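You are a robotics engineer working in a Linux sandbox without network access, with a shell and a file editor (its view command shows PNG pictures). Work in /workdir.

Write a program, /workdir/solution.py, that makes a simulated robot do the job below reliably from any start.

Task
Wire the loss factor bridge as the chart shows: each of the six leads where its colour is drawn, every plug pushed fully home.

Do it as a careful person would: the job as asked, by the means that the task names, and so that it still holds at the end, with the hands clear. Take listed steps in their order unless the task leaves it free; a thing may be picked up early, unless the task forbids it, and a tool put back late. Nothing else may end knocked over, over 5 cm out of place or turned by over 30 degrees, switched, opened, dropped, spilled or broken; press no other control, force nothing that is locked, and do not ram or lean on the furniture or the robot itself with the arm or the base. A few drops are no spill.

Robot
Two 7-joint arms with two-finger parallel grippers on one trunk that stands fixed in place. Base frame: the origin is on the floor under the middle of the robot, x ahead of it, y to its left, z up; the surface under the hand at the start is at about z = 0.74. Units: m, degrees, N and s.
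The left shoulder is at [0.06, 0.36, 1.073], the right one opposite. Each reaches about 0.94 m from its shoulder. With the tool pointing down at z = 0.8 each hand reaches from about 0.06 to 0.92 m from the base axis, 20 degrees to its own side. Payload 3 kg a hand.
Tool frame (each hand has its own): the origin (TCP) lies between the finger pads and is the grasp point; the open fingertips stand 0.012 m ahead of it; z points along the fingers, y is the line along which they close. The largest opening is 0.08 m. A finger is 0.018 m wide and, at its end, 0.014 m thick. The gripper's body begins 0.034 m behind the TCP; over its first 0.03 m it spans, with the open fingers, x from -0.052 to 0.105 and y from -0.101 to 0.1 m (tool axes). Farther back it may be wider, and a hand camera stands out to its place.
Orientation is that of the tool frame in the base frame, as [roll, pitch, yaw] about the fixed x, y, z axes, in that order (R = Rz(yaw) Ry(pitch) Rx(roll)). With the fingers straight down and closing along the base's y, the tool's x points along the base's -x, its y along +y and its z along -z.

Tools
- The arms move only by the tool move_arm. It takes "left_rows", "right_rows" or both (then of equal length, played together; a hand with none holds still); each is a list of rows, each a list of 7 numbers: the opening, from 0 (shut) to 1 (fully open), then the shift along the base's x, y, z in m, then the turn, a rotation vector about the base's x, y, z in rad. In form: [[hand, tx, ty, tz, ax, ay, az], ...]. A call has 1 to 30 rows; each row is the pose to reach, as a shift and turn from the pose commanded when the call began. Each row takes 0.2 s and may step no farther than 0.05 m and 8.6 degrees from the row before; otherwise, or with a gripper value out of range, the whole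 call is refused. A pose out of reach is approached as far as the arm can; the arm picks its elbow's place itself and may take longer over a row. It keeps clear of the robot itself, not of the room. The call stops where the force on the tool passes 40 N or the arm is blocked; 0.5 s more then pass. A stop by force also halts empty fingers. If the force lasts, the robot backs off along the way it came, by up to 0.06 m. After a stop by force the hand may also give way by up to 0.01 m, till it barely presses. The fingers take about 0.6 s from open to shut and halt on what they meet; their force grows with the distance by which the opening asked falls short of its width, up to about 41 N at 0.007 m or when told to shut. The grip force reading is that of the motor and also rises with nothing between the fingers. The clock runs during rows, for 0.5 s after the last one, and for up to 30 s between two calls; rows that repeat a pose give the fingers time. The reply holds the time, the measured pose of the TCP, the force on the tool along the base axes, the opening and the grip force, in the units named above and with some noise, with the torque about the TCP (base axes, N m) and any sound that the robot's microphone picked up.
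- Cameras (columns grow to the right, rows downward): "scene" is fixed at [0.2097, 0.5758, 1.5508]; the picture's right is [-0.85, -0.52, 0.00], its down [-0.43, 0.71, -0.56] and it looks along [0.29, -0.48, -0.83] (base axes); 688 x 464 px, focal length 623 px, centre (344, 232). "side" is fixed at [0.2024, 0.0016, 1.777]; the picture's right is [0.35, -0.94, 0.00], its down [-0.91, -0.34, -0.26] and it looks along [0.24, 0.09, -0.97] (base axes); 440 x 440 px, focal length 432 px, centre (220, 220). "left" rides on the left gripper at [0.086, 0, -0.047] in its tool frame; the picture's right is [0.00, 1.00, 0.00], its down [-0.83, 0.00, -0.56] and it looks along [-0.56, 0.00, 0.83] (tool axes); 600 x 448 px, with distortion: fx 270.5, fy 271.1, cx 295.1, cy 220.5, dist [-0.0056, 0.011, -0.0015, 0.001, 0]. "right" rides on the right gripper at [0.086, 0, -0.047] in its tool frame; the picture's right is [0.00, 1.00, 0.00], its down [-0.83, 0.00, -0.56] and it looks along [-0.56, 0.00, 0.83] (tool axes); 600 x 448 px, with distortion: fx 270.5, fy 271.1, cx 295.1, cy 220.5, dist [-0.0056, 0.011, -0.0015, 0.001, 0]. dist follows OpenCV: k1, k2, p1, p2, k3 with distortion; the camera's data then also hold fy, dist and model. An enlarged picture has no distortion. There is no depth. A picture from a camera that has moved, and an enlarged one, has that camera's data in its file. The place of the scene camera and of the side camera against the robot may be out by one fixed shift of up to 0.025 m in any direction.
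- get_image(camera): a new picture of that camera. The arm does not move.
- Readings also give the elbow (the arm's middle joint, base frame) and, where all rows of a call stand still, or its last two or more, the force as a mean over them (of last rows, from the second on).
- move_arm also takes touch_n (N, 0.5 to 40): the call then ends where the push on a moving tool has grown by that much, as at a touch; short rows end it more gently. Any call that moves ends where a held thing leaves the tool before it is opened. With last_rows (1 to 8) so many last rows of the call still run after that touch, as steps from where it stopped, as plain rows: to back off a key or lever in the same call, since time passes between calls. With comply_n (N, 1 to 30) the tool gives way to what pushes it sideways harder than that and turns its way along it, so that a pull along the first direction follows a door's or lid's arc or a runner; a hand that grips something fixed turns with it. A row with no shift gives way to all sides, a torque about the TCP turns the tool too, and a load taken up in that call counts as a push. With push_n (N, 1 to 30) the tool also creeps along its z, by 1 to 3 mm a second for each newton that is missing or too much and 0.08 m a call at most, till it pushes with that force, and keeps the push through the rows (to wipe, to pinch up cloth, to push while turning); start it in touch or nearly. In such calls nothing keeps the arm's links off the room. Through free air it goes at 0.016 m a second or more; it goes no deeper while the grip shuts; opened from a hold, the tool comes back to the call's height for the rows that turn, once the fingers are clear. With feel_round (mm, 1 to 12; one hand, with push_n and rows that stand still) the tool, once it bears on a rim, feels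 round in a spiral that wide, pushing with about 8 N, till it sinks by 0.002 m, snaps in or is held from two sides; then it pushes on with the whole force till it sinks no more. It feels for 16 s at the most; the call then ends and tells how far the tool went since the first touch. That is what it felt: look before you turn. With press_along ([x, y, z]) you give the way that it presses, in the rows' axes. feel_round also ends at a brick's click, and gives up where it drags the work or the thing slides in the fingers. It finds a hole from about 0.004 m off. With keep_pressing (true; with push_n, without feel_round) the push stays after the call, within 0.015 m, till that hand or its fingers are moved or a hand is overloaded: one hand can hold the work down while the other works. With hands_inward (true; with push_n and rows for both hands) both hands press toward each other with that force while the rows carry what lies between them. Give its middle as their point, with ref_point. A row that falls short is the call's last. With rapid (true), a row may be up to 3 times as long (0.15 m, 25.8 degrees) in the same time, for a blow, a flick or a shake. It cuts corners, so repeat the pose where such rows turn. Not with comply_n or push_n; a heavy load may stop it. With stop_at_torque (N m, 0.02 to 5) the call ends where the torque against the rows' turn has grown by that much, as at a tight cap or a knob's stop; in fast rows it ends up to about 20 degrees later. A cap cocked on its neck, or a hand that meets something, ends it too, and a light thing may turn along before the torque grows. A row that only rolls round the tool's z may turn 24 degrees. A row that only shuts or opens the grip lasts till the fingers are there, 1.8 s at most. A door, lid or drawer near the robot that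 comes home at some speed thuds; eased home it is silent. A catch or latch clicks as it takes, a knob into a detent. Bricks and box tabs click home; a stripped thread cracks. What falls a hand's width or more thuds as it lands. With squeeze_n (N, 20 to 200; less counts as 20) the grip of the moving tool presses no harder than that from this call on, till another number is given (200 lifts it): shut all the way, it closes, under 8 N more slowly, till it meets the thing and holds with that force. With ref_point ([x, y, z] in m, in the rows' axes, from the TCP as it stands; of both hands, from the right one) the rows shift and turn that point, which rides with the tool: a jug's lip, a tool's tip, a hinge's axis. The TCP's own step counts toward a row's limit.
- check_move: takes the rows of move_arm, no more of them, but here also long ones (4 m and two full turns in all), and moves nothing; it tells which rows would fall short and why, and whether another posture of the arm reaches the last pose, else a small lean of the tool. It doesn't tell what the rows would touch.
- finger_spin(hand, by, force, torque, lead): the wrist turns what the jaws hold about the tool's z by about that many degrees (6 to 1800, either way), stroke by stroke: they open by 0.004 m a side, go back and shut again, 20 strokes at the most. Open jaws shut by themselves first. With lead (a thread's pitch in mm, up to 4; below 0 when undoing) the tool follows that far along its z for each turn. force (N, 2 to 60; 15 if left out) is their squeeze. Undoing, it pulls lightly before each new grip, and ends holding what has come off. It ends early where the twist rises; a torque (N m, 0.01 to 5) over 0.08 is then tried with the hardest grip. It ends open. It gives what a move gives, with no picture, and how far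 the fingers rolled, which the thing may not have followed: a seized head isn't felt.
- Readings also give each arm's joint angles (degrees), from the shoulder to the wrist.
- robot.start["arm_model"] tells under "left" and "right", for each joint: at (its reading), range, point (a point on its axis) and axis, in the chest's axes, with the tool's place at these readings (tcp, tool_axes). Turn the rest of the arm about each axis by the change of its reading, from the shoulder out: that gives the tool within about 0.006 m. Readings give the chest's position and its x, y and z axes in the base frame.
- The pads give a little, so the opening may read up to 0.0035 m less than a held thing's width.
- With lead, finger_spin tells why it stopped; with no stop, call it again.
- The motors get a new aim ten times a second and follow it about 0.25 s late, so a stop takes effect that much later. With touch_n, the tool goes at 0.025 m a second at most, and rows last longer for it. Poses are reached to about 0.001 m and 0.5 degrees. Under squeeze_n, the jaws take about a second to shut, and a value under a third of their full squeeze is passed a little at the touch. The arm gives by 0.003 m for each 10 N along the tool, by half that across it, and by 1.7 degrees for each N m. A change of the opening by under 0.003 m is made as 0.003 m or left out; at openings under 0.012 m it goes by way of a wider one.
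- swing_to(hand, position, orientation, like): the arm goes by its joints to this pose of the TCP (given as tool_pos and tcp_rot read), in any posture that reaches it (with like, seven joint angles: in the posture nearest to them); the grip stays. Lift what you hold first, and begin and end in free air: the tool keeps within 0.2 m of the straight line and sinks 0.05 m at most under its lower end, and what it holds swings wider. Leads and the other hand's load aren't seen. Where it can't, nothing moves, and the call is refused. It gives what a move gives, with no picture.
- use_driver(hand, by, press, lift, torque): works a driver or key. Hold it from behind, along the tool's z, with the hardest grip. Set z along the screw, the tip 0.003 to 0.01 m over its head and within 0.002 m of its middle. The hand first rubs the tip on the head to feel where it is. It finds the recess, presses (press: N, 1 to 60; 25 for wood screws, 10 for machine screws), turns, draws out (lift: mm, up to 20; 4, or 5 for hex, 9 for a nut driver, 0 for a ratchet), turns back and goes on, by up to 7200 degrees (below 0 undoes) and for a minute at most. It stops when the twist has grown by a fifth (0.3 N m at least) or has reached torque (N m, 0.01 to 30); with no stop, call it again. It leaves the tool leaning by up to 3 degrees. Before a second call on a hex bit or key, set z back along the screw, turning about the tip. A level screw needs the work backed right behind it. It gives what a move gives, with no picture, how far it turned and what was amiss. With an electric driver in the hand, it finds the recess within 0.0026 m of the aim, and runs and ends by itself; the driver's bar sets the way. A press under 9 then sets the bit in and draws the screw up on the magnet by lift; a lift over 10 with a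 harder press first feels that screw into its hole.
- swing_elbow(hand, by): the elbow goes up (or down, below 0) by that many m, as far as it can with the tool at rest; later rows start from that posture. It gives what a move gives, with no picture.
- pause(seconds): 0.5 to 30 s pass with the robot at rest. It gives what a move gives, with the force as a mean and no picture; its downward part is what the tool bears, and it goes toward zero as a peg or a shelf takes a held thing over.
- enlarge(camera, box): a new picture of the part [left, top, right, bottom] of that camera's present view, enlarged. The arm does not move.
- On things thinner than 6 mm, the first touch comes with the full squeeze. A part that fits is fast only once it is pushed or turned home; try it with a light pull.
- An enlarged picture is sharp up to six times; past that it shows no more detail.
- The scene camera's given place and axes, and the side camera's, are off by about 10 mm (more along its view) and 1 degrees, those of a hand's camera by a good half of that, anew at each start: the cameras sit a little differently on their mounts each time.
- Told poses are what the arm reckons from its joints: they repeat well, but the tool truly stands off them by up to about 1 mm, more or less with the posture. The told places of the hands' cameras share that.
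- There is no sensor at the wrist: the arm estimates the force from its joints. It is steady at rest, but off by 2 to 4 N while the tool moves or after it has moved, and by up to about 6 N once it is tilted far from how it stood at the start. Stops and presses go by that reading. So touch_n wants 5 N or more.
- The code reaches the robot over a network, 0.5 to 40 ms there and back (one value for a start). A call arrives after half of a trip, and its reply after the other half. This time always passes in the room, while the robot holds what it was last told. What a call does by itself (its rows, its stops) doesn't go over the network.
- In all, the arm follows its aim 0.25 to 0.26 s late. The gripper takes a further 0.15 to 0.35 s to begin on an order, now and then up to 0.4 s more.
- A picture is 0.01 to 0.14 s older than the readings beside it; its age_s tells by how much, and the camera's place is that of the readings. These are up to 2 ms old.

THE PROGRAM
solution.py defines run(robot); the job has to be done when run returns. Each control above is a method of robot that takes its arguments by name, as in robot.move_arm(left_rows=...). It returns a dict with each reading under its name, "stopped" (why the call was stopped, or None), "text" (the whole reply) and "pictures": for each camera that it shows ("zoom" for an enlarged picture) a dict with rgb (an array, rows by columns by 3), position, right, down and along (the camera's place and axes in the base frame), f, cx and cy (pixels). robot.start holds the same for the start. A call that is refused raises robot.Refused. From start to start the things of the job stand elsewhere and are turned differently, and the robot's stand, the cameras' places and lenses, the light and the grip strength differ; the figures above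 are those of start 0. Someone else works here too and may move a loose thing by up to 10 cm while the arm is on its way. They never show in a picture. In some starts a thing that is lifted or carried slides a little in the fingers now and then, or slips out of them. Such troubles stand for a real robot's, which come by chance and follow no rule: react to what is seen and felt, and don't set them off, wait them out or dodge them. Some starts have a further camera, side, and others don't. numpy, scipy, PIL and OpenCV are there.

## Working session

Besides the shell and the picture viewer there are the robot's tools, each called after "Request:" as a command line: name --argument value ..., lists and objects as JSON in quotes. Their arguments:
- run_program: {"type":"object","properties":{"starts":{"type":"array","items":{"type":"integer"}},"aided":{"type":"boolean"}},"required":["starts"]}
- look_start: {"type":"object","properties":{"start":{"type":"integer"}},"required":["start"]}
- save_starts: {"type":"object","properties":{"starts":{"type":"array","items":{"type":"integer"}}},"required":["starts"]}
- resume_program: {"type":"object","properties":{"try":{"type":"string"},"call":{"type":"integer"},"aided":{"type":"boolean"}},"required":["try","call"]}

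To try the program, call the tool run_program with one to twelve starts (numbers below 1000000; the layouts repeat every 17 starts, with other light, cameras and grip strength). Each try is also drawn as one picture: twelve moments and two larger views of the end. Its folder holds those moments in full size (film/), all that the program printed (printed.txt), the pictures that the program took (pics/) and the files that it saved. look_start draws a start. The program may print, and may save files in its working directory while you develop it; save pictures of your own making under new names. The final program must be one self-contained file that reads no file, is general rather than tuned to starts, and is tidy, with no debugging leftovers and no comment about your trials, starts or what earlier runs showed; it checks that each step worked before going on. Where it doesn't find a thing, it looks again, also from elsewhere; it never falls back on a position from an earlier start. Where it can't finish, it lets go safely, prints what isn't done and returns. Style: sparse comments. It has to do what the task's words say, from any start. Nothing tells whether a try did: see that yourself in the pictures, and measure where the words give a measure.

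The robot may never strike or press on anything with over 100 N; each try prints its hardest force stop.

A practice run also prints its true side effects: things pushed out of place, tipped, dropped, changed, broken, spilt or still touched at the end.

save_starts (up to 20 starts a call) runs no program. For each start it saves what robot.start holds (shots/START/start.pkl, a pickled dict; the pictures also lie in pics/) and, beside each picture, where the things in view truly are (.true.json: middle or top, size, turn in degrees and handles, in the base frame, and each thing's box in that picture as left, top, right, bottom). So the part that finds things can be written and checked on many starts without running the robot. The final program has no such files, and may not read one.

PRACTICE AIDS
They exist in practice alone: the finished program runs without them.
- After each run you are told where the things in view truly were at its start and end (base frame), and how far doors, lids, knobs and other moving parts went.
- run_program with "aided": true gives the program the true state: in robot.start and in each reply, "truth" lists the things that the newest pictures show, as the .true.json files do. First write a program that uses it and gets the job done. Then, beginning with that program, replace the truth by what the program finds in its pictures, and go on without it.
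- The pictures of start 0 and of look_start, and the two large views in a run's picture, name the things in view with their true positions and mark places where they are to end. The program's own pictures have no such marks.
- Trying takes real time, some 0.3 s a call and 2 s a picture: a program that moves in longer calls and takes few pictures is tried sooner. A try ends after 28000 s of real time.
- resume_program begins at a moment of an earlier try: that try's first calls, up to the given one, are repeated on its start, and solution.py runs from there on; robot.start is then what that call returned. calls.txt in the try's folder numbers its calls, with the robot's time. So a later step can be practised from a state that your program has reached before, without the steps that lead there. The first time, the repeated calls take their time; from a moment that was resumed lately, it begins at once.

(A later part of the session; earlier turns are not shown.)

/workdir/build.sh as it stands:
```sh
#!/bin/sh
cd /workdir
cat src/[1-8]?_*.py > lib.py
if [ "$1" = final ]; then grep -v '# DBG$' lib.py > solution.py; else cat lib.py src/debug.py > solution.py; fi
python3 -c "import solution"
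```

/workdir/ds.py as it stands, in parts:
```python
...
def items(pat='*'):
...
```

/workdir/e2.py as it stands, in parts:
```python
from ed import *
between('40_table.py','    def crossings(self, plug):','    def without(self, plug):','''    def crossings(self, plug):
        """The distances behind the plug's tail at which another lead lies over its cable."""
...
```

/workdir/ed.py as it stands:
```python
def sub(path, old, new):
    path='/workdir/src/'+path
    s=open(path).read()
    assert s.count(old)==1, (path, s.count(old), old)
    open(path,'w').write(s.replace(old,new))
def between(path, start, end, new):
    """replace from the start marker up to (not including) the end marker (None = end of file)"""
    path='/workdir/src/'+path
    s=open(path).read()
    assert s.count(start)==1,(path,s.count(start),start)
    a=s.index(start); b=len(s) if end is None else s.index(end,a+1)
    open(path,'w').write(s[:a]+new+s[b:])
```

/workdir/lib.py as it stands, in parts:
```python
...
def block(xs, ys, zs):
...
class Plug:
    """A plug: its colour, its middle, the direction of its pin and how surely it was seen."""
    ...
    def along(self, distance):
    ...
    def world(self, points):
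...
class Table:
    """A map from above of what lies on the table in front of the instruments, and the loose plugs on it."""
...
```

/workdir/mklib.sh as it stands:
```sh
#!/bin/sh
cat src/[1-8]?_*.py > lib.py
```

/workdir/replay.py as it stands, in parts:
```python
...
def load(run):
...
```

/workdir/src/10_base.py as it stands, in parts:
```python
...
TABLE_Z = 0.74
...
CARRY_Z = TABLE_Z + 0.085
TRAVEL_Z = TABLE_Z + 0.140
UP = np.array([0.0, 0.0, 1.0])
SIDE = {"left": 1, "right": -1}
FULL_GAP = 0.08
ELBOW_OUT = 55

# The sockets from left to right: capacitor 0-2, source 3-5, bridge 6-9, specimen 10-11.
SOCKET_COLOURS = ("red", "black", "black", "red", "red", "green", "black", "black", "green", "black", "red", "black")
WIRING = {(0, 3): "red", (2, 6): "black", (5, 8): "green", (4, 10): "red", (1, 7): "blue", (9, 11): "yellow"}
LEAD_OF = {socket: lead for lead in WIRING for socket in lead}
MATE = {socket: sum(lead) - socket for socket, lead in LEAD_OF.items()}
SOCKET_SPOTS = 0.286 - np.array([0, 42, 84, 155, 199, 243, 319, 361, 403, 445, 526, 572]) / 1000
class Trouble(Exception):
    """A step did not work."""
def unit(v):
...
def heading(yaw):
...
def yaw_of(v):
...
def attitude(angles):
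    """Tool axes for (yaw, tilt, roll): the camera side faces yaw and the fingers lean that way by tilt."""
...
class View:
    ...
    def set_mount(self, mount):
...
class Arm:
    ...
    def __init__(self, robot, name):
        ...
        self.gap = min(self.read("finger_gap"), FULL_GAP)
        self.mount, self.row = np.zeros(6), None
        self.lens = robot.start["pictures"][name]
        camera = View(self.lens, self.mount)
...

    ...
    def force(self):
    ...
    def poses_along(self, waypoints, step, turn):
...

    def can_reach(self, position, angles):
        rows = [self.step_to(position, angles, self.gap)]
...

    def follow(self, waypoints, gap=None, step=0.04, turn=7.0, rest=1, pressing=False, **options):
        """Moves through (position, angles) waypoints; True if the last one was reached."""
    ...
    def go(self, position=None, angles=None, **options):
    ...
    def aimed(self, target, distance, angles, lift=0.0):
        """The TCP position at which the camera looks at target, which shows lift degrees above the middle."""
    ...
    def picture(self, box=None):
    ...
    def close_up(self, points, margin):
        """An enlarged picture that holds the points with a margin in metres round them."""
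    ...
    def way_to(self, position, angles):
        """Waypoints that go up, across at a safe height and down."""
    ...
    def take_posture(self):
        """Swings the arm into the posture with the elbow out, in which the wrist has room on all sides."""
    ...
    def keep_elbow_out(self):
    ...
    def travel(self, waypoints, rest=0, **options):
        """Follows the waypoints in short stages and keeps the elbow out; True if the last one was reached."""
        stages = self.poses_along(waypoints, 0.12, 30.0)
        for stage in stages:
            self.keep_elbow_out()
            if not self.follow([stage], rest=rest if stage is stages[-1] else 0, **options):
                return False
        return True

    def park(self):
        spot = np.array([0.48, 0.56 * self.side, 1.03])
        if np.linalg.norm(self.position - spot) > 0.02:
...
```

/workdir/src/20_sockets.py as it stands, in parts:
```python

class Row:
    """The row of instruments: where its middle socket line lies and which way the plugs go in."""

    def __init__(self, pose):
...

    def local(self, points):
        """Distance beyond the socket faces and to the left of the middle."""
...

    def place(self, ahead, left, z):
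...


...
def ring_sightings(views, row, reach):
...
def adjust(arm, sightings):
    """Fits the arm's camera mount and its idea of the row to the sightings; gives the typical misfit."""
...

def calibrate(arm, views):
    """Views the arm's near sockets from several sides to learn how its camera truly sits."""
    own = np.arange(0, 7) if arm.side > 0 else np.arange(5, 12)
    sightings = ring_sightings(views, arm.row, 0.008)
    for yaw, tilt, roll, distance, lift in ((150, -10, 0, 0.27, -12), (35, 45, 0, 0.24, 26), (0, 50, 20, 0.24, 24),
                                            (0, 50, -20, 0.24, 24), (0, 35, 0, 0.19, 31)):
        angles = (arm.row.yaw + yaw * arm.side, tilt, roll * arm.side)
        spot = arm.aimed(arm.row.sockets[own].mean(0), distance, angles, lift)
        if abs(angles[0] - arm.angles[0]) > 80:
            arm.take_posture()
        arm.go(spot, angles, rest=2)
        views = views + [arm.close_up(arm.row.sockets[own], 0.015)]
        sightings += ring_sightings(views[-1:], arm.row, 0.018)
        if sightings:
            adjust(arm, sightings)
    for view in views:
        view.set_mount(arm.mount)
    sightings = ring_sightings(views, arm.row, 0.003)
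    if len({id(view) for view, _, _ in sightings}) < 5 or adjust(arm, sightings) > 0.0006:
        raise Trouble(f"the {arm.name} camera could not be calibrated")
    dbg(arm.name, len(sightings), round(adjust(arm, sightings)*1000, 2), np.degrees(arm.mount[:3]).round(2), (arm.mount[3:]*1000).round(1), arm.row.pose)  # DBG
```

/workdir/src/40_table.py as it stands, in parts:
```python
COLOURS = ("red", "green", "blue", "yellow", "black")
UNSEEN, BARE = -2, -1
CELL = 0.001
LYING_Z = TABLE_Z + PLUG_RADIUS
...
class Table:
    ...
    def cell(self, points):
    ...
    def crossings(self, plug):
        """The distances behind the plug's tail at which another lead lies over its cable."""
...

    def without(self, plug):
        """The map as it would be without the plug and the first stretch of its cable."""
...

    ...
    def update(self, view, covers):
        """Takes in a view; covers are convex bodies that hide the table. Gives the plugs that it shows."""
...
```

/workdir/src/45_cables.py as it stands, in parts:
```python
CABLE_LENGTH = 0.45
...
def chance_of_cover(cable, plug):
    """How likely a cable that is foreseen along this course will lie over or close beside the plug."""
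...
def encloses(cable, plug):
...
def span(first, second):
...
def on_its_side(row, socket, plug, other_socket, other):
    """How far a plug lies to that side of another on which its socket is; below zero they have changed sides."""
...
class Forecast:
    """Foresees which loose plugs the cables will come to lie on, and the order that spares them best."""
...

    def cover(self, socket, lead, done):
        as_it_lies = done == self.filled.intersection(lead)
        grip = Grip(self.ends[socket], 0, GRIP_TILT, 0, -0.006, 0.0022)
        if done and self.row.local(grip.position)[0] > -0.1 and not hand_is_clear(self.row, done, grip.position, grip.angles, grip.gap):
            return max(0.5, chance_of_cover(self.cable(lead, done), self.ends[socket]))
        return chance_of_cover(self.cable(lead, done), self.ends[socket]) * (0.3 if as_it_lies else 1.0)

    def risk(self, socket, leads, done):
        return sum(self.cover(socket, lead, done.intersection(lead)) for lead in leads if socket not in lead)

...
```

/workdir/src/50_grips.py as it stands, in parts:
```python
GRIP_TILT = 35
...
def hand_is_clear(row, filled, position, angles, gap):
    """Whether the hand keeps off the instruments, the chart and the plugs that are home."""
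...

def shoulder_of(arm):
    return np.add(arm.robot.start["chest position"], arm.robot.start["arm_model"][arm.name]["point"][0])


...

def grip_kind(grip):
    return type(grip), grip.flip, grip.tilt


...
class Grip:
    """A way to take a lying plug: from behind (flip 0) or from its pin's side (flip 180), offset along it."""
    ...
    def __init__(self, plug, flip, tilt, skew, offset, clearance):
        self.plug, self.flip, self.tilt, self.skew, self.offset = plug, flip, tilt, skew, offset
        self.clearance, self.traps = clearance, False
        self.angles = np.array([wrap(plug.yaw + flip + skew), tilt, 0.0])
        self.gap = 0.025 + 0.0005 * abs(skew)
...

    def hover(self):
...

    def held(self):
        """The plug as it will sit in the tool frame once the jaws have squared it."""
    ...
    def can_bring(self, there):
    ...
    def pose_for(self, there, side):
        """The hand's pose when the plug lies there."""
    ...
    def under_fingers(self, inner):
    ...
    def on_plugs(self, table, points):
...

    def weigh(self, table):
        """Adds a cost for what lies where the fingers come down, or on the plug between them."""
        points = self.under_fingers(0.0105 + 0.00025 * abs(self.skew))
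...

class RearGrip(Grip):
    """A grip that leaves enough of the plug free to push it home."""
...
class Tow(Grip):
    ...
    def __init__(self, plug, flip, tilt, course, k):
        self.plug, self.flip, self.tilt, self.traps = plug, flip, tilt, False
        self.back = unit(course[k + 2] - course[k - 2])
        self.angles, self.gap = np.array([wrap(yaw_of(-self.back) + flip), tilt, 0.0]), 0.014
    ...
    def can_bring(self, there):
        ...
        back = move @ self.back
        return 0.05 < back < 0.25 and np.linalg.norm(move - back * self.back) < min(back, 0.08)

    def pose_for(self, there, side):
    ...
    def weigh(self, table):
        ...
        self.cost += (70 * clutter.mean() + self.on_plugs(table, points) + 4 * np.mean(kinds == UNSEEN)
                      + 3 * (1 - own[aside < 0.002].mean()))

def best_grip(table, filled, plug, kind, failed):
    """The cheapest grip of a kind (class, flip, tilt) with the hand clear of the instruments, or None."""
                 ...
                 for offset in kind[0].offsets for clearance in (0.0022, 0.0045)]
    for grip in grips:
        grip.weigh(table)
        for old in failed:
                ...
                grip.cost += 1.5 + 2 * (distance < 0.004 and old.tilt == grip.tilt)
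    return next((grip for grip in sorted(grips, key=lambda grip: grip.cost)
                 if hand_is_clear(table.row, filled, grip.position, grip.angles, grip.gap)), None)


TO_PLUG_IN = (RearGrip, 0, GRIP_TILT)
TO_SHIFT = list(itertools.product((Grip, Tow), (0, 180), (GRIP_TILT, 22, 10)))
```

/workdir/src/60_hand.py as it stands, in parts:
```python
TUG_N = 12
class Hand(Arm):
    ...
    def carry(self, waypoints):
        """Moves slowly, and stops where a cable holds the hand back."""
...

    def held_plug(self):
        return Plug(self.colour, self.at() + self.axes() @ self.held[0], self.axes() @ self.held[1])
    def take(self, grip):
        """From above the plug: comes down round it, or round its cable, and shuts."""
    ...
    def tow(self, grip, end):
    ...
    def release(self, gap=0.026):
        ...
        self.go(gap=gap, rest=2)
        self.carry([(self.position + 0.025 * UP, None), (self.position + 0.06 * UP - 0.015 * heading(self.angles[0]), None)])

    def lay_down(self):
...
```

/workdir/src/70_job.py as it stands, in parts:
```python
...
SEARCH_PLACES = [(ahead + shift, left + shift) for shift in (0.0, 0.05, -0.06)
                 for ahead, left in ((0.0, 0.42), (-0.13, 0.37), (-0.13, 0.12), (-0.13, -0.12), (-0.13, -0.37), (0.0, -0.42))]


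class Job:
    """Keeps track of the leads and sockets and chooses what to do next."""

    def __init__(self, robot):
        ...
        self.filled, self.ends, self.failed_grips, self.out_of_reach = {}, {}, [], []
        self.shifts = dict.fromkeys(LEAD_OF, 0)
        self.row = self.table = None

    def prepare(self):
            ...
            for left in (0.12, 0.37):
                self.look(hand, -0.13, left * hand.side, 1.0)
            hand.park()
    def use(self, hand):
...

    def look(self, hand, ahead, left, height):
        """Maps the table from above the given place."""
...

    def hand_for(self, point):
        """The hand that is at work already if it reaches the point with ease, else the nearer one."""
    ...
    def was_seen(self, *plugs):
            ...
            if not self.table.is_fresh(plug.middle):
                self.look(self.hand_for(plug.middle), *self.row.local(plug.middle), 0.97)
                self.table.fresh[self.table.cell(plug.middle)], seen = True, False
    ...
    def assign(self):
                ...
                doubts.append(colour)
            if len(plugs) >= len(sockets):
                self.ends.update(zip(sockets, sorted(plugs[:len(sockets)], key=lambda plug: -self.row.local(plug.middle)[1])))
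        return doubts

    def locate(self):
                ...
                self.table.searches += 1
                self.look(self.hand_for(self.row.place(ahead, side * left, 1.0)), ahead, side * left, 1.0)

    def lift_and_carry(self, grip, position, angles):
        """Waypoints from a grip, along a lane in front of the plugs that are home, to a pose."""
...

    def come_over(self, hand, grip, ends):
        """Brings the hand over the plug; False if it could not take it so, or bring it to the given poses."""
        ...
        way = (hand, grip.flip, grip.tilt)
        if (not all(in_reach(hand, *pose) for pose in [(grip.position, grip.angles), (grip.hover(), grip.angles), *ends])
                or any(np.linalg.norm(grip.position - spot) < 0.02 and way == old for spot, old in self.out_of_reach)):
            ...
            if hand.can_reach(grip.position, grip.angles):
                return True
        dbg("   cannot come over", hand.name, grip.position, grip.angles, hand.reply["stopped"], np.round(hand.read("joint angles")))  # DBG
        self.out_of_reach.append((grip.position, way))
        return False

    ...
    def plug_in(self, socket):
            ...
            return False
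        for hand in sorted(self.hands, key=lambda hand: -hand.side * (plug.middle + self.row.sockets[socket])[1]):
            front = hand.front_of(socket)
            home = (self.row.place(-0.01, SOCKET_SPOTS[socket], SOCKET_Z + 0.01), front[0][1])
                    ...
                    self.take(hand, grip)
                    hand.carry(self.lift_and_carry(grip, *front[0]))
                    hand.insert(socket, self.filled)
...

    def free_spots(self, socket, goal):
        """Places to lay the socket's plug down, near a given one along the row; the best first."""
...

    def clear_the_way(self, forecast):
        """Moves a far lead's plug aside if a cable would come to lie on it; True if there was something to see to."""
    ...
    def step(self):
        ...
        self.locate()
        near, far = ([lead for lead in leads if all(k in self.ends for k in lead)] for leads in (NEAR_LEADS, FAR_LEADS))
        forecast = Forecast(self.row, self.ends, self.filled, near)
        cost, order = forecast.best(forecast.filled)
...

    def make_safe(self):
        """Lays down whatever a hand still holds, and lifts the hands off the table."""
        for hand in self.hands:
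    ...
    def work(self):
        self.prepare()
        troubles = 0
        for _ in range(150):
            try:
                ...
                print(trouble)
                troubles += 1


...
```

```bash
cd /workdir && cat > e3.py <<'E'
from ed import *
# ---- arm
sub('10_base.py','''        self.mount, self.row = np.zeros(6), None
''','''        self.shoulder = np.add(robot.start["chest position"], robot.start["arm_model"][name]["point"][0])
        self.mount, self.row = np.zeros(6), None
''')
sub('10_base.py','''    def can_reach(self, position, angles):''','''    def stretch(self, position, angles):
        """The distance from the shoulder to the wrist, which shows how far the arm has to reach."""
        return np.linalg.norm(position - 0.207 * attitude(angles)[:, 2] - self.shoulder) - 0.088

    def in_reach(self, position, angles):
        """Whether the arm, with its elbow out, should be able to hold the tool like this."""
        bearing = yaw_of(position - self.shoulder)
        return (0.17 < self.stretch(position, angles) < 0.69 and position[1] * self.side > -0.3
                and -65 < (angles[0] - bearing) * self.side < 270)

    def can_reach(self, position, angles):''')
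sub('10_base.py','''        stages = self.poses_along(waypoints, 0.12, 30.0)
        for stage in stages:
            self.keep_elbow_out()
            if not self.follow([stage], rest=rest if stage is stages[-1] else 0, **options):
                return False
        return True
''','''        stages = self.poses_along(waypoints, 0.12, 30.0)
        for count, (position, angles) in enumerate(stages, 1):
            if count < len(stages) and position[2] > CARRY_Z - 0.005:
                position = position + [np.clip(EASY_STRETCH - self.stretch(position, angles), 0, 0.06), 0, 0]
            self.keep_elbow_out()
            if not self.go(position, angles, rest=rest * (count == len(stages)), **options):
                return False
        return True
''')
sub('10_base.py','ELBOW_OUT = 55\n','ELBOW_OUT = 55\nEASY_STRETCH = 0.235\n')
sub('10_base.py','TRAVEL_Z = TABLE_Z + 0.140\n','TRAVEL_Z = TABLE_Z + 0.140\nHOIST_Z = TABLE_Z + 0.580\n')
between('50_grips.py','def shoulder_of(arm):','def grip_kind(grip):','')
# ---- calibration retry
between('20_sockets.py','def calibrate(arm, views):',None,'''def calibrate(arm, views):
    """Views the arm's near sockets from several sides to learn how its camera truly sits."""
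    own = np.arange(0, 7) if arm.side > 0 else np.arange(5, 12)
    sightings = ring_sightings(views, arm.row, 0.008)
    for farther in (0.0, 0.03):
        for yaw, tilt, roll, distance, lift in SIGHTING_POSES:
            angles = (arm.row.yaw + yaw * arm.side, tilt, roll * arm.side)
            if arm.angles[0] * arm.side - yaw > 80:
                arm.take_posture()
            arm.go(arm.aimed(arm.row.sockets[own].mean(0), distance + farther, angles, lift), angles, rest=2)
            views = views + [arm.close_up(arm.row.sockets[own], 0.015)]
            sightings += ring_sightings(views[-1:], arm.row, 0.018)
            if sightings:
                adjust(arm, sightings)
        for view in views:
            view.set_mount(arm.mount)
        sightings = ring_sightings(views, arm.row, 0.003)
        if len({id(view) for view, _, _ in sightings}) >= 5 and adjust(arm, sightings) < 0.0006:
            dbg(arm.name, len(sightings), round(adjust(arm, sightings)*1000, 2), np.degrees(arm.mount[:3]).round(2), (arm.mount[3:]*1000).round(1), arm.row.pose)  # DBG
            return
        dbg("!! calibration again")  # DBG
    raise Trouble(f"the {arm.name} camera could not be calibrated")
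''')
sub('20_sockets.py','\n\nclass Row:','''

# Views of the sockets for the calibration: the hand's yaw, tilt and roll, the distance and the lift in the picture.
SIGHTING_POSES = ((150, -10, 0, 0.27, -12), (35, 45, 0, 0.24, 26), (0, 50, 20, 0.24, 24), (0, 50, -20, 0.24, 24),
                  (0, 35, 0, 0.19, 31))


class Row:''')
# ---- table
sub('40_table.py','''    def without(self, plug):''','''    def free_run(self, plug):
        """How far behind the plug its cable lies open before it passes under another."""
        return 0.0 if self.cover(plug, -1, -0.015) > 0.002 else min(self.crossings(plug), default=np.inf)

    def without(self, plug):''')
# ---- forecast
between('45_cables.py','    def cover(self, socket, lead, done):','    def risk(','''    def cover(self, socket, lead, done):
        plug, cable = self.ends[socket], self.cable(lead, done)
        grip = Grip(plug, 0, GRIP_TILT, 0, -0.006, 0.0022)
        if self.row.local(grip.position)[0] > -0.1 and not hand_is_clear(self.row, done, grip.position, grip.angles, grip.gap) and done:
            return max(0.5, chance_of_cover(cable, plug))
        chance = max(chance_of_cover(cable, plug), 0.15 * len(done) * encloses(cable, plug))
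        return chance * (0.3 if done == self.filled.intersection(lead) else 1.0)

''')
sub('45_cables.py','''        if self.row.local(grip.position)[0] > -0.1 and not hand_is_clear(self.row, done, grip.position, grip.angles, grip.gap) and done:''',
'''        if done and self.row.local(plug.middle)[0] > -0.1 and not grip.is_clear(self.row, done):''')
# ---- grips
sub('50_grips.py','''        self.clearance, self.traps = clearance, False
''','''        self.clearance, self.traps, self.room = clearance, False, np.inf
''')
sub('50_grips.py','''    def held(self):''','''    def is_clear(self, row, filled):
        return hand_is_clear(row, filled, self.position, self.angles, self.gap)

    def held(self):''')
between('50_grips.py','''    def weigh(self, table):
        """Adds a cost for what lies''','class RearGrip','''    def weigh(self, table, crossings):
        """Adds a cost for what lies where the fingers come down, and for a cable that they would trap."""
        points = self.under_fingers(0.0105 + 0.00025 * abs(self.skew))
        cables = np.mean(table.kinds(points) >= 0) * (12 if self.clearance < 0.003 else 3)
        cover = table.cover(self.plug, self.offset - 0.012, self.offset + 0.012)
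        self.room = min(crossings, default=np.inf)
        self.traps = table.cover(self.plug, -1, self.offset + 0.012) > 0.002 or self.room < 0.012
        self.cost += cables + self.on_plugs(table, points) + 4 * self.traps + 100 * cover


''')
sub('50_grips.py','''        self.plug, self.flip, self.tilt, self.traps = plug, flip, tilt, False
''','''        self.plug, self.flip, self.tilt, self.behind = plug, flip, tilt, 0.005 * k
        self.traps, self.room = False, np.inf
''')
sub('50_grips.py','return 0.05 < back < 0.25 and np','return 0.05 < back < min(self.room - 0.02, 0.25) and np')
sub('50_grips.py','''    def weigh(self, table):
        points = self.under_fingers(0.001)''','''    def weigh(self, table, crossings):
        self.room = min(crossings[crossings > self.behind], default=np.inf) - self.behind
        points = self.under_fingers(0.001)''')
sub('50_grips.py','+ 3 * (1 - own[aside < 0.002].mean()))','+ 3 * (1 - own[aside < 0.002].mean()) + 5 * (self.room < 0.09))')
sub('50_grips.py','''    for grip in grips:
        grip.weigh(table)''','''    crossings = table.crossings(plug)
    for grip in grips:
        grip.weigh(table, crossings)''')
sub('50_grips.py','''    return next((grip for grip in sorted(grips, key=lambda grip: grip.cost)
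                 if hand_is_clear(table.row, filled, grip.position, grip.angles, grip.gap)), None)
''','''    return next((grip for grip in sorted(grips, key=lambda grip: grip.cost) if grip.is_clear(table.row, filled)), None)
''')
sub('50_grips.py','TO_SHIFT = list(','TO_HOIST = [(Grip, 0, GRIP_TILT), (Grip, 0, 22)]\nTO_SHIFT = list(')
# ---- hand
sub('60_hand.py','''        self.carry([(self.position + 0.025 * UP, None), (self.position + 0.06 * UP - 0.015 * heading(self.angles[0]), None)])
''','''        self.carry([(self.position + 0.06 * UP, None)])

    def give_way(self):
        """After a stop, yields to whatever pulls or pushes on the hand."""
        if self.reply["stopped"] and np.linalg.norm(self.force()) > 6:
            self.go(self.position + 0.025 * unit(self.force()), step=0.01, touch_n=TUG_N)

    def rise(self):
        """Lifts the empty hand off the table, fingers down, so that no cable stays on them."""
        self.go(gap=max(self.gap, 0.026))
        self.carry([(np.r_[self.position[:2], TRAVEL_Z], (self.angles[0], min(self.angles[1], 10), 0))])
''')
# ---- job
between('70_job.py','    def look(self, hand, ahead, left, height):','    def hand_for(','''    def look(self, hand, ahead, left, distance):
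        """Maps the table from above the given place."""
        target = self.row.place(np.clip(ahead, -0.2, 0.03 if abs(left) > 0.33 else -0.03), left, LYING_Z)
        for tilt in (24, 16, 8, 0):
            angles = (self.row.yaw, tilt, 0)
            position = hand.aimed(target, distance, angles, 10)
            if hand.stretch(position, angles) > EASY_STRETCH - 0.01:
                break
        self.use(hand).travel(hand.way_to(position, angles), rest=2)
        self.table.update(hand.picture([70, 0, 530, 345]), self.covers(hand))

''')
sub('70_job.py','self.look(hand, -0.13, left * hand.side, 1.0)','self.look(hand, -0.13, left * hand.side, 0.335)')
sub('70_job.py','*self.row.local(plug.middle), 0.97)','*self.row.local(plug.middle), 0.305)')
sub('70_job.py','ahead, side * left, 1.0)\n\n    def lift','ahead, side * left, 0.335)\n\n    def lift')
sub('70_job.py','''            if len(plugs) >= len(sockets):
                self.ends.update(zip(sockets, sorted(plugs[:len(sockets)], key=lambda plug: -self.row.local(plug.middle)[1])))
''','''            self.ends.update(zip(sockets, sorted(plugs[:len(sockets)], key=lambda plug: -self.row.local(plug.middle)[1])))
''')
between('70_job.py','    def lift_and_carry(','    def come_over(','''    def lift_off(self, grip):
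        """Waypoints that bring the gripped plug out from under a cable before or behind it, and off the table."""
        start, plug = grip.position, grip.plug
        front = self.table.kinds(plug.world(block(np.arange(0.016, 0.032, CELL), np.arange(-5, 6) * CELL, (0,))))
        foreign = ~np.isin(front, (UNSEEN, BARE, COLOURS.index("yellow"), COLOURS.index(plug.colour)))
        if self.table.cover(plug, grip.offset + 0.012, 1) > 0.002 or foreign.mean() > 0.15:
            way = [start + 0.004 * UP, start + 0.012 * UP - min(max(grip.room - 0.01, 0.02), 0.04) * plug.axis]
        elif grip.room < 0.12 and not grip.traps:
            slides = grip.room < 0.04 and self.row.local(plug.along(0.06))[0] < -0.05
            way = [start + 0.008 * UP + 0.03 * slides * heading(plug.yaw)]
            way.append(np.r_[way[0][:2], TABLE_Z + 0.13])
        else:
            way = [start + 0.03 * UP]
        return [(position, grip.angles) for position in way]

    def way_along(self, grip, position, angles):
        """Waypoints from a grip, along a lane in front of the plugs that are home, to a pose."""
        way = self.lift_off(grip)
        (ahead, left), (end_ahead, end_left) = self.row.local(way[-1][0]), self.row.local(position)
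        lane = -0.17 if abs(left - end_left) > 0.15 else -0.125
        return way + [(self.row.place(min(ahead, lane), left, position[2]), grip.angles),
                      (self.row.place(min(end_ahead, lane), end_left, position[2]), angles), (position, angles)]

    def way_over(self, grip, position, angles):
        """Waypoints that lift the whole lead clear of the others, set its far plug down first and end at a pose."""
        left, end_left = self.row.local(grip.position)[1], self.row.local(position)[1]
        beside = end_left + 0.13 * np.sign(left - end_left)
        places = [(-0.14, np.clip(left, -0.3, 0.3), HOIST_Z), (-0.14, beside, HOIST_Z), (-0.14, beside, HOIST_Z - 0.09),
                  (-0.19, beside, HOIST_Z - 0.17)]
        return self.lift_off(grip) + [(self.row.place(*place), angles) for place in places] + [(position, angles)]

''')
sub('70_job.py','not all(in_reach(hand, *pose) for','not all(hand.in_reach(*pose) for')
sub('70_job.py','''        for hand in sorted(self.hands, key=lambda hand: -hand.side * (plug.middle + self.row.sockets[socket])[1]):
''','''        for hand in sorted(self.hands, key=lambda hand: hand.effort(grip, self.row.sockets[socket])):
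''')
sub('60_hand.py','''    def held_plug(self):''','''    def effort(self, grip, goal):
        """A cost for taking the plug to a goal: the hand works best on its own side, and not close to its shoulder."""
        cramped = max(EASY_STRETCH - 0.02 - self.stretch(grip.hover(), grip.angles), 0)
        return 20 * cramped - self.side * (grip.position + goal)[1]

    def held_plug(self):''')
sub('70_job.py','hand.carry(self.lift_and_carry(grip, *front[0]))','hand.carry(self.way_along(grip, *front[0]))')
between('70_job.py','    def free_spots(','    def clear_the_way(','''    def free_spots(self, socket, goal, whole=False):
        """Places to lay the socket's plug down, near a given one along the row; the best first."""
        plug, spots = self.ends[socket], []
        others = {k: end for k, end in self.ends.items() if k != socket and not (whole and k == MATE[socket])}
        kind = self.table.without(plug)
        patch = block(np.arange(-0.034, 0.04, 0.003), np.arange(-0.033, 0.034, 0.003), (0,))
        for ahead, left in itertools.product(np.arange(-0.265, -0.099, 0.015), np.arange(-0.435, 0.44, 0.015)):
            there = Plug(plug.colour, self.row.place(ahead, left, LYING_Z), self.row.inward)
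            kinds = kind[self.table.cell(there.world(patch))]
            cost = 6 * abs(left - goal) + 4 * abs(ahead + 0.15) + 16 * np.mean(kinds >= 0) + np.mean(kinds == UNSEEN)
            stretch = min(hand.stretch(there.along(-0.045) + 0.07 * UP, (0, GRIP_TILT, 0)) for hand in self.hands)
            cost += 25 * max(EASY_STRETCH - stretch, 0)
            cost += 40 * max(min(0.04 + 0.02 * self.shifts[socket], 0.1) - there.distance(plug), 0)
            cost += 40 * max(span(there, others.get(MATE[socket], there)) - (CABLE_LENGTH - 0.04), 0)
            for k, other in others.items():
                cost += 5 * (other.distance(there) < 0.055)
                if k == MATE[socket] or (other.colour == plug.colour and k not in self.filled):
                    cost += 4 * (on_its_side(self.row, socket, there, k, other) < 0.04)
            spots.append((cost, there))
        return sorted(spots, key=lambda spot: spot[0])

    def ways_to_shift(self, plug, spots, kinds):
        """The (grip, hand, spot) by which the plug could be moved to one of the spots; the best first."""
        ways = []
        grips = [best_grip(self.table, self.filled, plug, kind, self.failed_grips) for kind in kinds]
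        for grip, hand in itertools.product(filter(None, grips), self.hands):
            for cost, there in (spot for spot in spots if grip.can_bring(spot[1])):
                position, angles = grip.pose_for(there, hand.side)
                if (hand.in_reach(position + 0.06 * UP, angles) and hand.in_reach(position, angles)
                        and hand_is_clear(self.row, self.filled, position, angles, 0.026)):
                    ways.append((grip.cost + cost + hand.effort(grip, there.middle), grip, hand, there))
                    break
        return [way[1:] for way in sorted(ways, key=lambda way: way[0])]

    def shift(self, socket, goal=None, whole=False):
        """Lays the plug, or with it the whole lead, down near the goal along the row, or near by; False if no hand can."""
        plug = self.ends[socket]
        spots = self.free_spots(socket, self.row.local(plug.middle)[1] if goal is None else goal, whole)
        if not self.was_seen(spots[0][1]):
            return True
        for grip, hand, there in self.ways_to_shift(plug, spots, TO_HOIST if whole else TO_SHIFT):
            if not (whole and grip.traps) and self.come_over(hand, grip, []):
                dbg("PULL" if isinstance(grip, Tow) else "SHIFT", socket, plug.colour, np.round(self.row.local(plug.middle), 3), round(plug.yaw), "->", np.round(self.row.local(there.middle), 3), hand.name)  # DBG
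                if grip := self.look_closer(hand, grip):
                    self.shifts[socket] += 1
                    self.hoists[LEAD_OF[socket]] += whole
                    self.take(hand, grip)
                    position, angles = grip.pose_for(there, hand.side)
                    if isinstance(grip, Tow):
                        self.table.plugs.append(there)
                        hand.tow(grip, position)
                    else:
                        if whole: dbg("LIFT")  # DBG
                        above = np.r_[position[:2], TABLE_Z + 0.045 if grip.traps else CARRY_Z]
                        hand.carry((self.way_over if whole else self.way_along)(grip, above, angles))
                        self.table.plugs.append(hand.lay_down())
                        hand.release()
                return True
        dbg("!! cannot shift", socket)  # DBG
        return False

    def hoist(self, sockets):
        """Lifts a lead whose plugs are both loose clear of all others and lays it down in the middle."""
        lead = LEAD_OF[sockets[0]]
        if self.hoists[lead] >= 2 or any(k in self.filled for k in lead):
            return False
        goal = np.clip(SOCKET_SPOTS[list(lead)].mean(), -0.1, 0.1)
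        return any(self.shift(k, goal, whole=True) for k in sorted(sockets, key=lambda k: -self.table.free_run(self.ends[k])))

''')
sub('70_job.py','''        self.shifts = dict.fromkeys(LEAD_OF, 0)
''','''        self.shifts, self.hoists = dict.fromkeys(LEAD_OF, 0), dict.fromkeys(WIRING, 0)
''')
sub('70_job.py','''            return True
        forecast = Forecast(self.row, self.ends, self.filled, [lead])''','''            return True
        if any(self.table.free_run(self.ends[k]) < CABLE_LENGTH for k in sockets) and self.hoist(sockets):
            return True
        forecast = Forecast(self.row, self.ends, self.filled, [lead])''')
sub('70_job.py','''        near, far = ([lead for lead in leads if all(k in self.ends for k in lead)] for leads in (NEAR_LEADS, FAR_LEADS))
''','''        missing = {WIRING[LEAD_OF[k]] for k in LEAD_OF if k not in self.ends}
        if any(self.hoist([k]) for k in self.ends if self.ends[k].colour in missing):
            return
        near, far = ([lead for lead in leads if WIRING[lead] not in missing] for leads in (NEAR_LEADS, FAR_LEADS))
''')
between('70_job.py','    def make_safe(self):',None,'''    def put_back(self, hand):
        """Lays the held plug down halfway back to where it was taken, or where its cable stops the hand."""
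        ahead, left = self.row.local(hand.position)
        socket = min((k for k in self.ends if k not in self.filled), key=lambda k: self.ends[k].distance(hand.taken))
        there = self.free_spots(socket, (left + self.row.local(hand.taken.middle)[1]) / 2)[0][1]
        angles = (self.row.yaw + 180 * round((hand.angles[0] - self.row.yaw) / 180), hand.angles[1], 0)
        hand.travel([(self.row.place(min(ahead, -0.08), left, hand.position[2] + 0.005), None),
                     (np.r_[(there.middle - attitude(angles) @ hand.held[0])[:2], CARRY_Z], angles)], touch_n=TUG_N)
        hand.give_way()
        self.table.plugs.append(hand.lay_down())
        hand.release()

    def make_safe(self):
        """After a step that did not work, lays down what a hand still holds and lifts the hands off the table."""
        for hand in self.hands:
            hand.give_way()
            if hand.held:
                self.put_back(hand)
            elif hand.position[2] < TRAVEL_Z - 0.005:
                hand.rise()

    def work(self):
        """Goes on till all plugs are home and inspected, or till too much has gone wrong; True if it is done."""
        self.prepare()
        troubles, troubled = 0, False
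        for _ in range(MOST_STEPS):
            try:
                if troubled:
                    self.make_safe()
                if troubles > MOST_TROUBLES:
                    break
                troubled = False
                if len(self.filled) == len(LEAD_OF):
                    self.inspect()
                    return True
                self.step()
            except Exception as trouble:
                if not isinstance(trouble, Trouble): import traceback; dbg("!!", traceback.format_exc())  # DBG
                print(trouble)
                troubles, troubled = troubles + 1, True
        return False


def run(robot):
    job, done = Job(robot), False
    try:
        done = job.work()
    except (Trouble, robot.Refused) as trouble:
        print(trouble)
    for hand in job.hands:
        with contextlib.suppress(Trouble, robot.Refused):
            if hand.held:
                hand.lay_down()
                hand.release()
        hand.park()
    dbg("!! filled", sorted(job.filled))  # DBG
    loose = [f"the {WIRING[LEAD_OF[k]]} plug of socket {k + 1}" for k in sorted(LEAD_OF) if k not in job.filled]
    print("All six leads are wired." if done else f"Not done: {', '.join(loose) or 'the last inspection'}.")
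''')
sub('70_job.py','''

class Job:''','''MOST_STEPS, MOST_TROUBLES = 150, 14


class Job:''')
sub('70_job.py','(0.0, -0.42))]\nMOST','(0.0, -0.42))]\nMOST')
E
python e3.py && sed -n 1,12p src/70_job.py && ./build.sh && ./mklib.sh && python -c "import lib" && grep -n "stretch(\|in_reach(" src/*.py
```

```text
NEAR_LEADS, FAR_LEADS = list(WIRING)[:4], list(WIRING)[4:]
# Where along the row the far leads' plugs wait, clear of the other leads: the outer plug first.
WAITING_SPOTS = {9: 0.42, 11: 0.35, 7: -0.39, 1: -0.32}
SEARCH_PLACES = [(ahead + shift, left + shift) for shift in (0.0, 0.05, -0.06)
                 for ahead, left in ((0.0, 0.42), (-0.13, 0.37), (-0.13, 0.12), (-0.13, -0.12), (-0.13, -0.37), (0.0, -0.42))]
MOST_STEPS, MOST_TROUBLES = 150, 14


class Job:
    """Keeps track of the leads and sockets and chooses what to do next."""
src/10_base.py:161:    def stretch(self, position, angles):
src/10_base.py:165:    def in_reach(self, position, angles):
src/10_base.py:168:        return (0.17 < self.stretch(position, angles) < 0.69 and position[1] * self.side > -0.3
src/10_base.py:275:                position = position + [np.clip(EASY_STRETCH - self.stretch(position, angles), 0, 0.06), 0, 0]
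src/60_hand.py:29:        cramped = max(EASY_STRETCH - 0.02 - self.stretch(grip.hover(), grip.angles), 0)
src/70_job.py:50:            if hand.stretch(position, angles) > EASY_STRETCH - 0.01:
src/70_job.py:126:        if (not all(hand.in_reach(*pose) for pose in [(grip.position, grip.angles), (grip.hover(), grip.angles), *ends])
src/70_job.py:216:            stretch = min(hand.stretch(there.along(-0.045) + 0.07 * UP, (0, GRIP_TILT, 0)) for hand in self.hands)
src/70_job.py:234:                if (hand.in_reach(position + 0.06 * UP, angles) and hand.in_reach(position, angles)
```

```bash
cd /workdir && cat > e4.py <<'E'
from ed import *
sub('70_job.py','''        troubles, troubled = 0, False
''','''        troubles = 0
''')
sub('70_job.py','''                if troubled:
                    self.make_safe()
                if troubles > MOST_TROUBLES:
                    break
                troubled = False
''','''                self.make_safe()
                if troubles > MOST_TROUBLES:
                    break
''')
sub('70_job.py','''                troubles, troubled = troubles + 1, True
''','''                troubles += 1
''')
sub('70_job.py','''"""After a step that did not work, lays down what a hand still holds and lifts the hands off the table."""''','''"""Lays down whatever a hand still holds, and lifts the hands off the table."""''')
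E
python e4.py && ./build.sh && ./mklib.sh && python - <<'E'
import pickle
s=pickle.load(open('/workdir/shots/0/start.pkl','rb')); print([k for k in s if k not in('pictures','arm_model','text')], s.get('stopped','NOKEY'))
E
```

```text
['stopped', 'time_s', 'left_tool_pos', 'left_tcp_rot', 'left_wrist_force', 'left_torque', 'left_finger_gap', 'left_grasp_force', 'left_joint angles', 'left_elbow', 'right_tool_pos', 'right_tcp_rot', 'right_wrist_force', 'right_torque', 'right_finger_gap', 'right_grasp_force', 'right_joint angles', 'right_elbow', 'chest position', 'chest axes'] None
```

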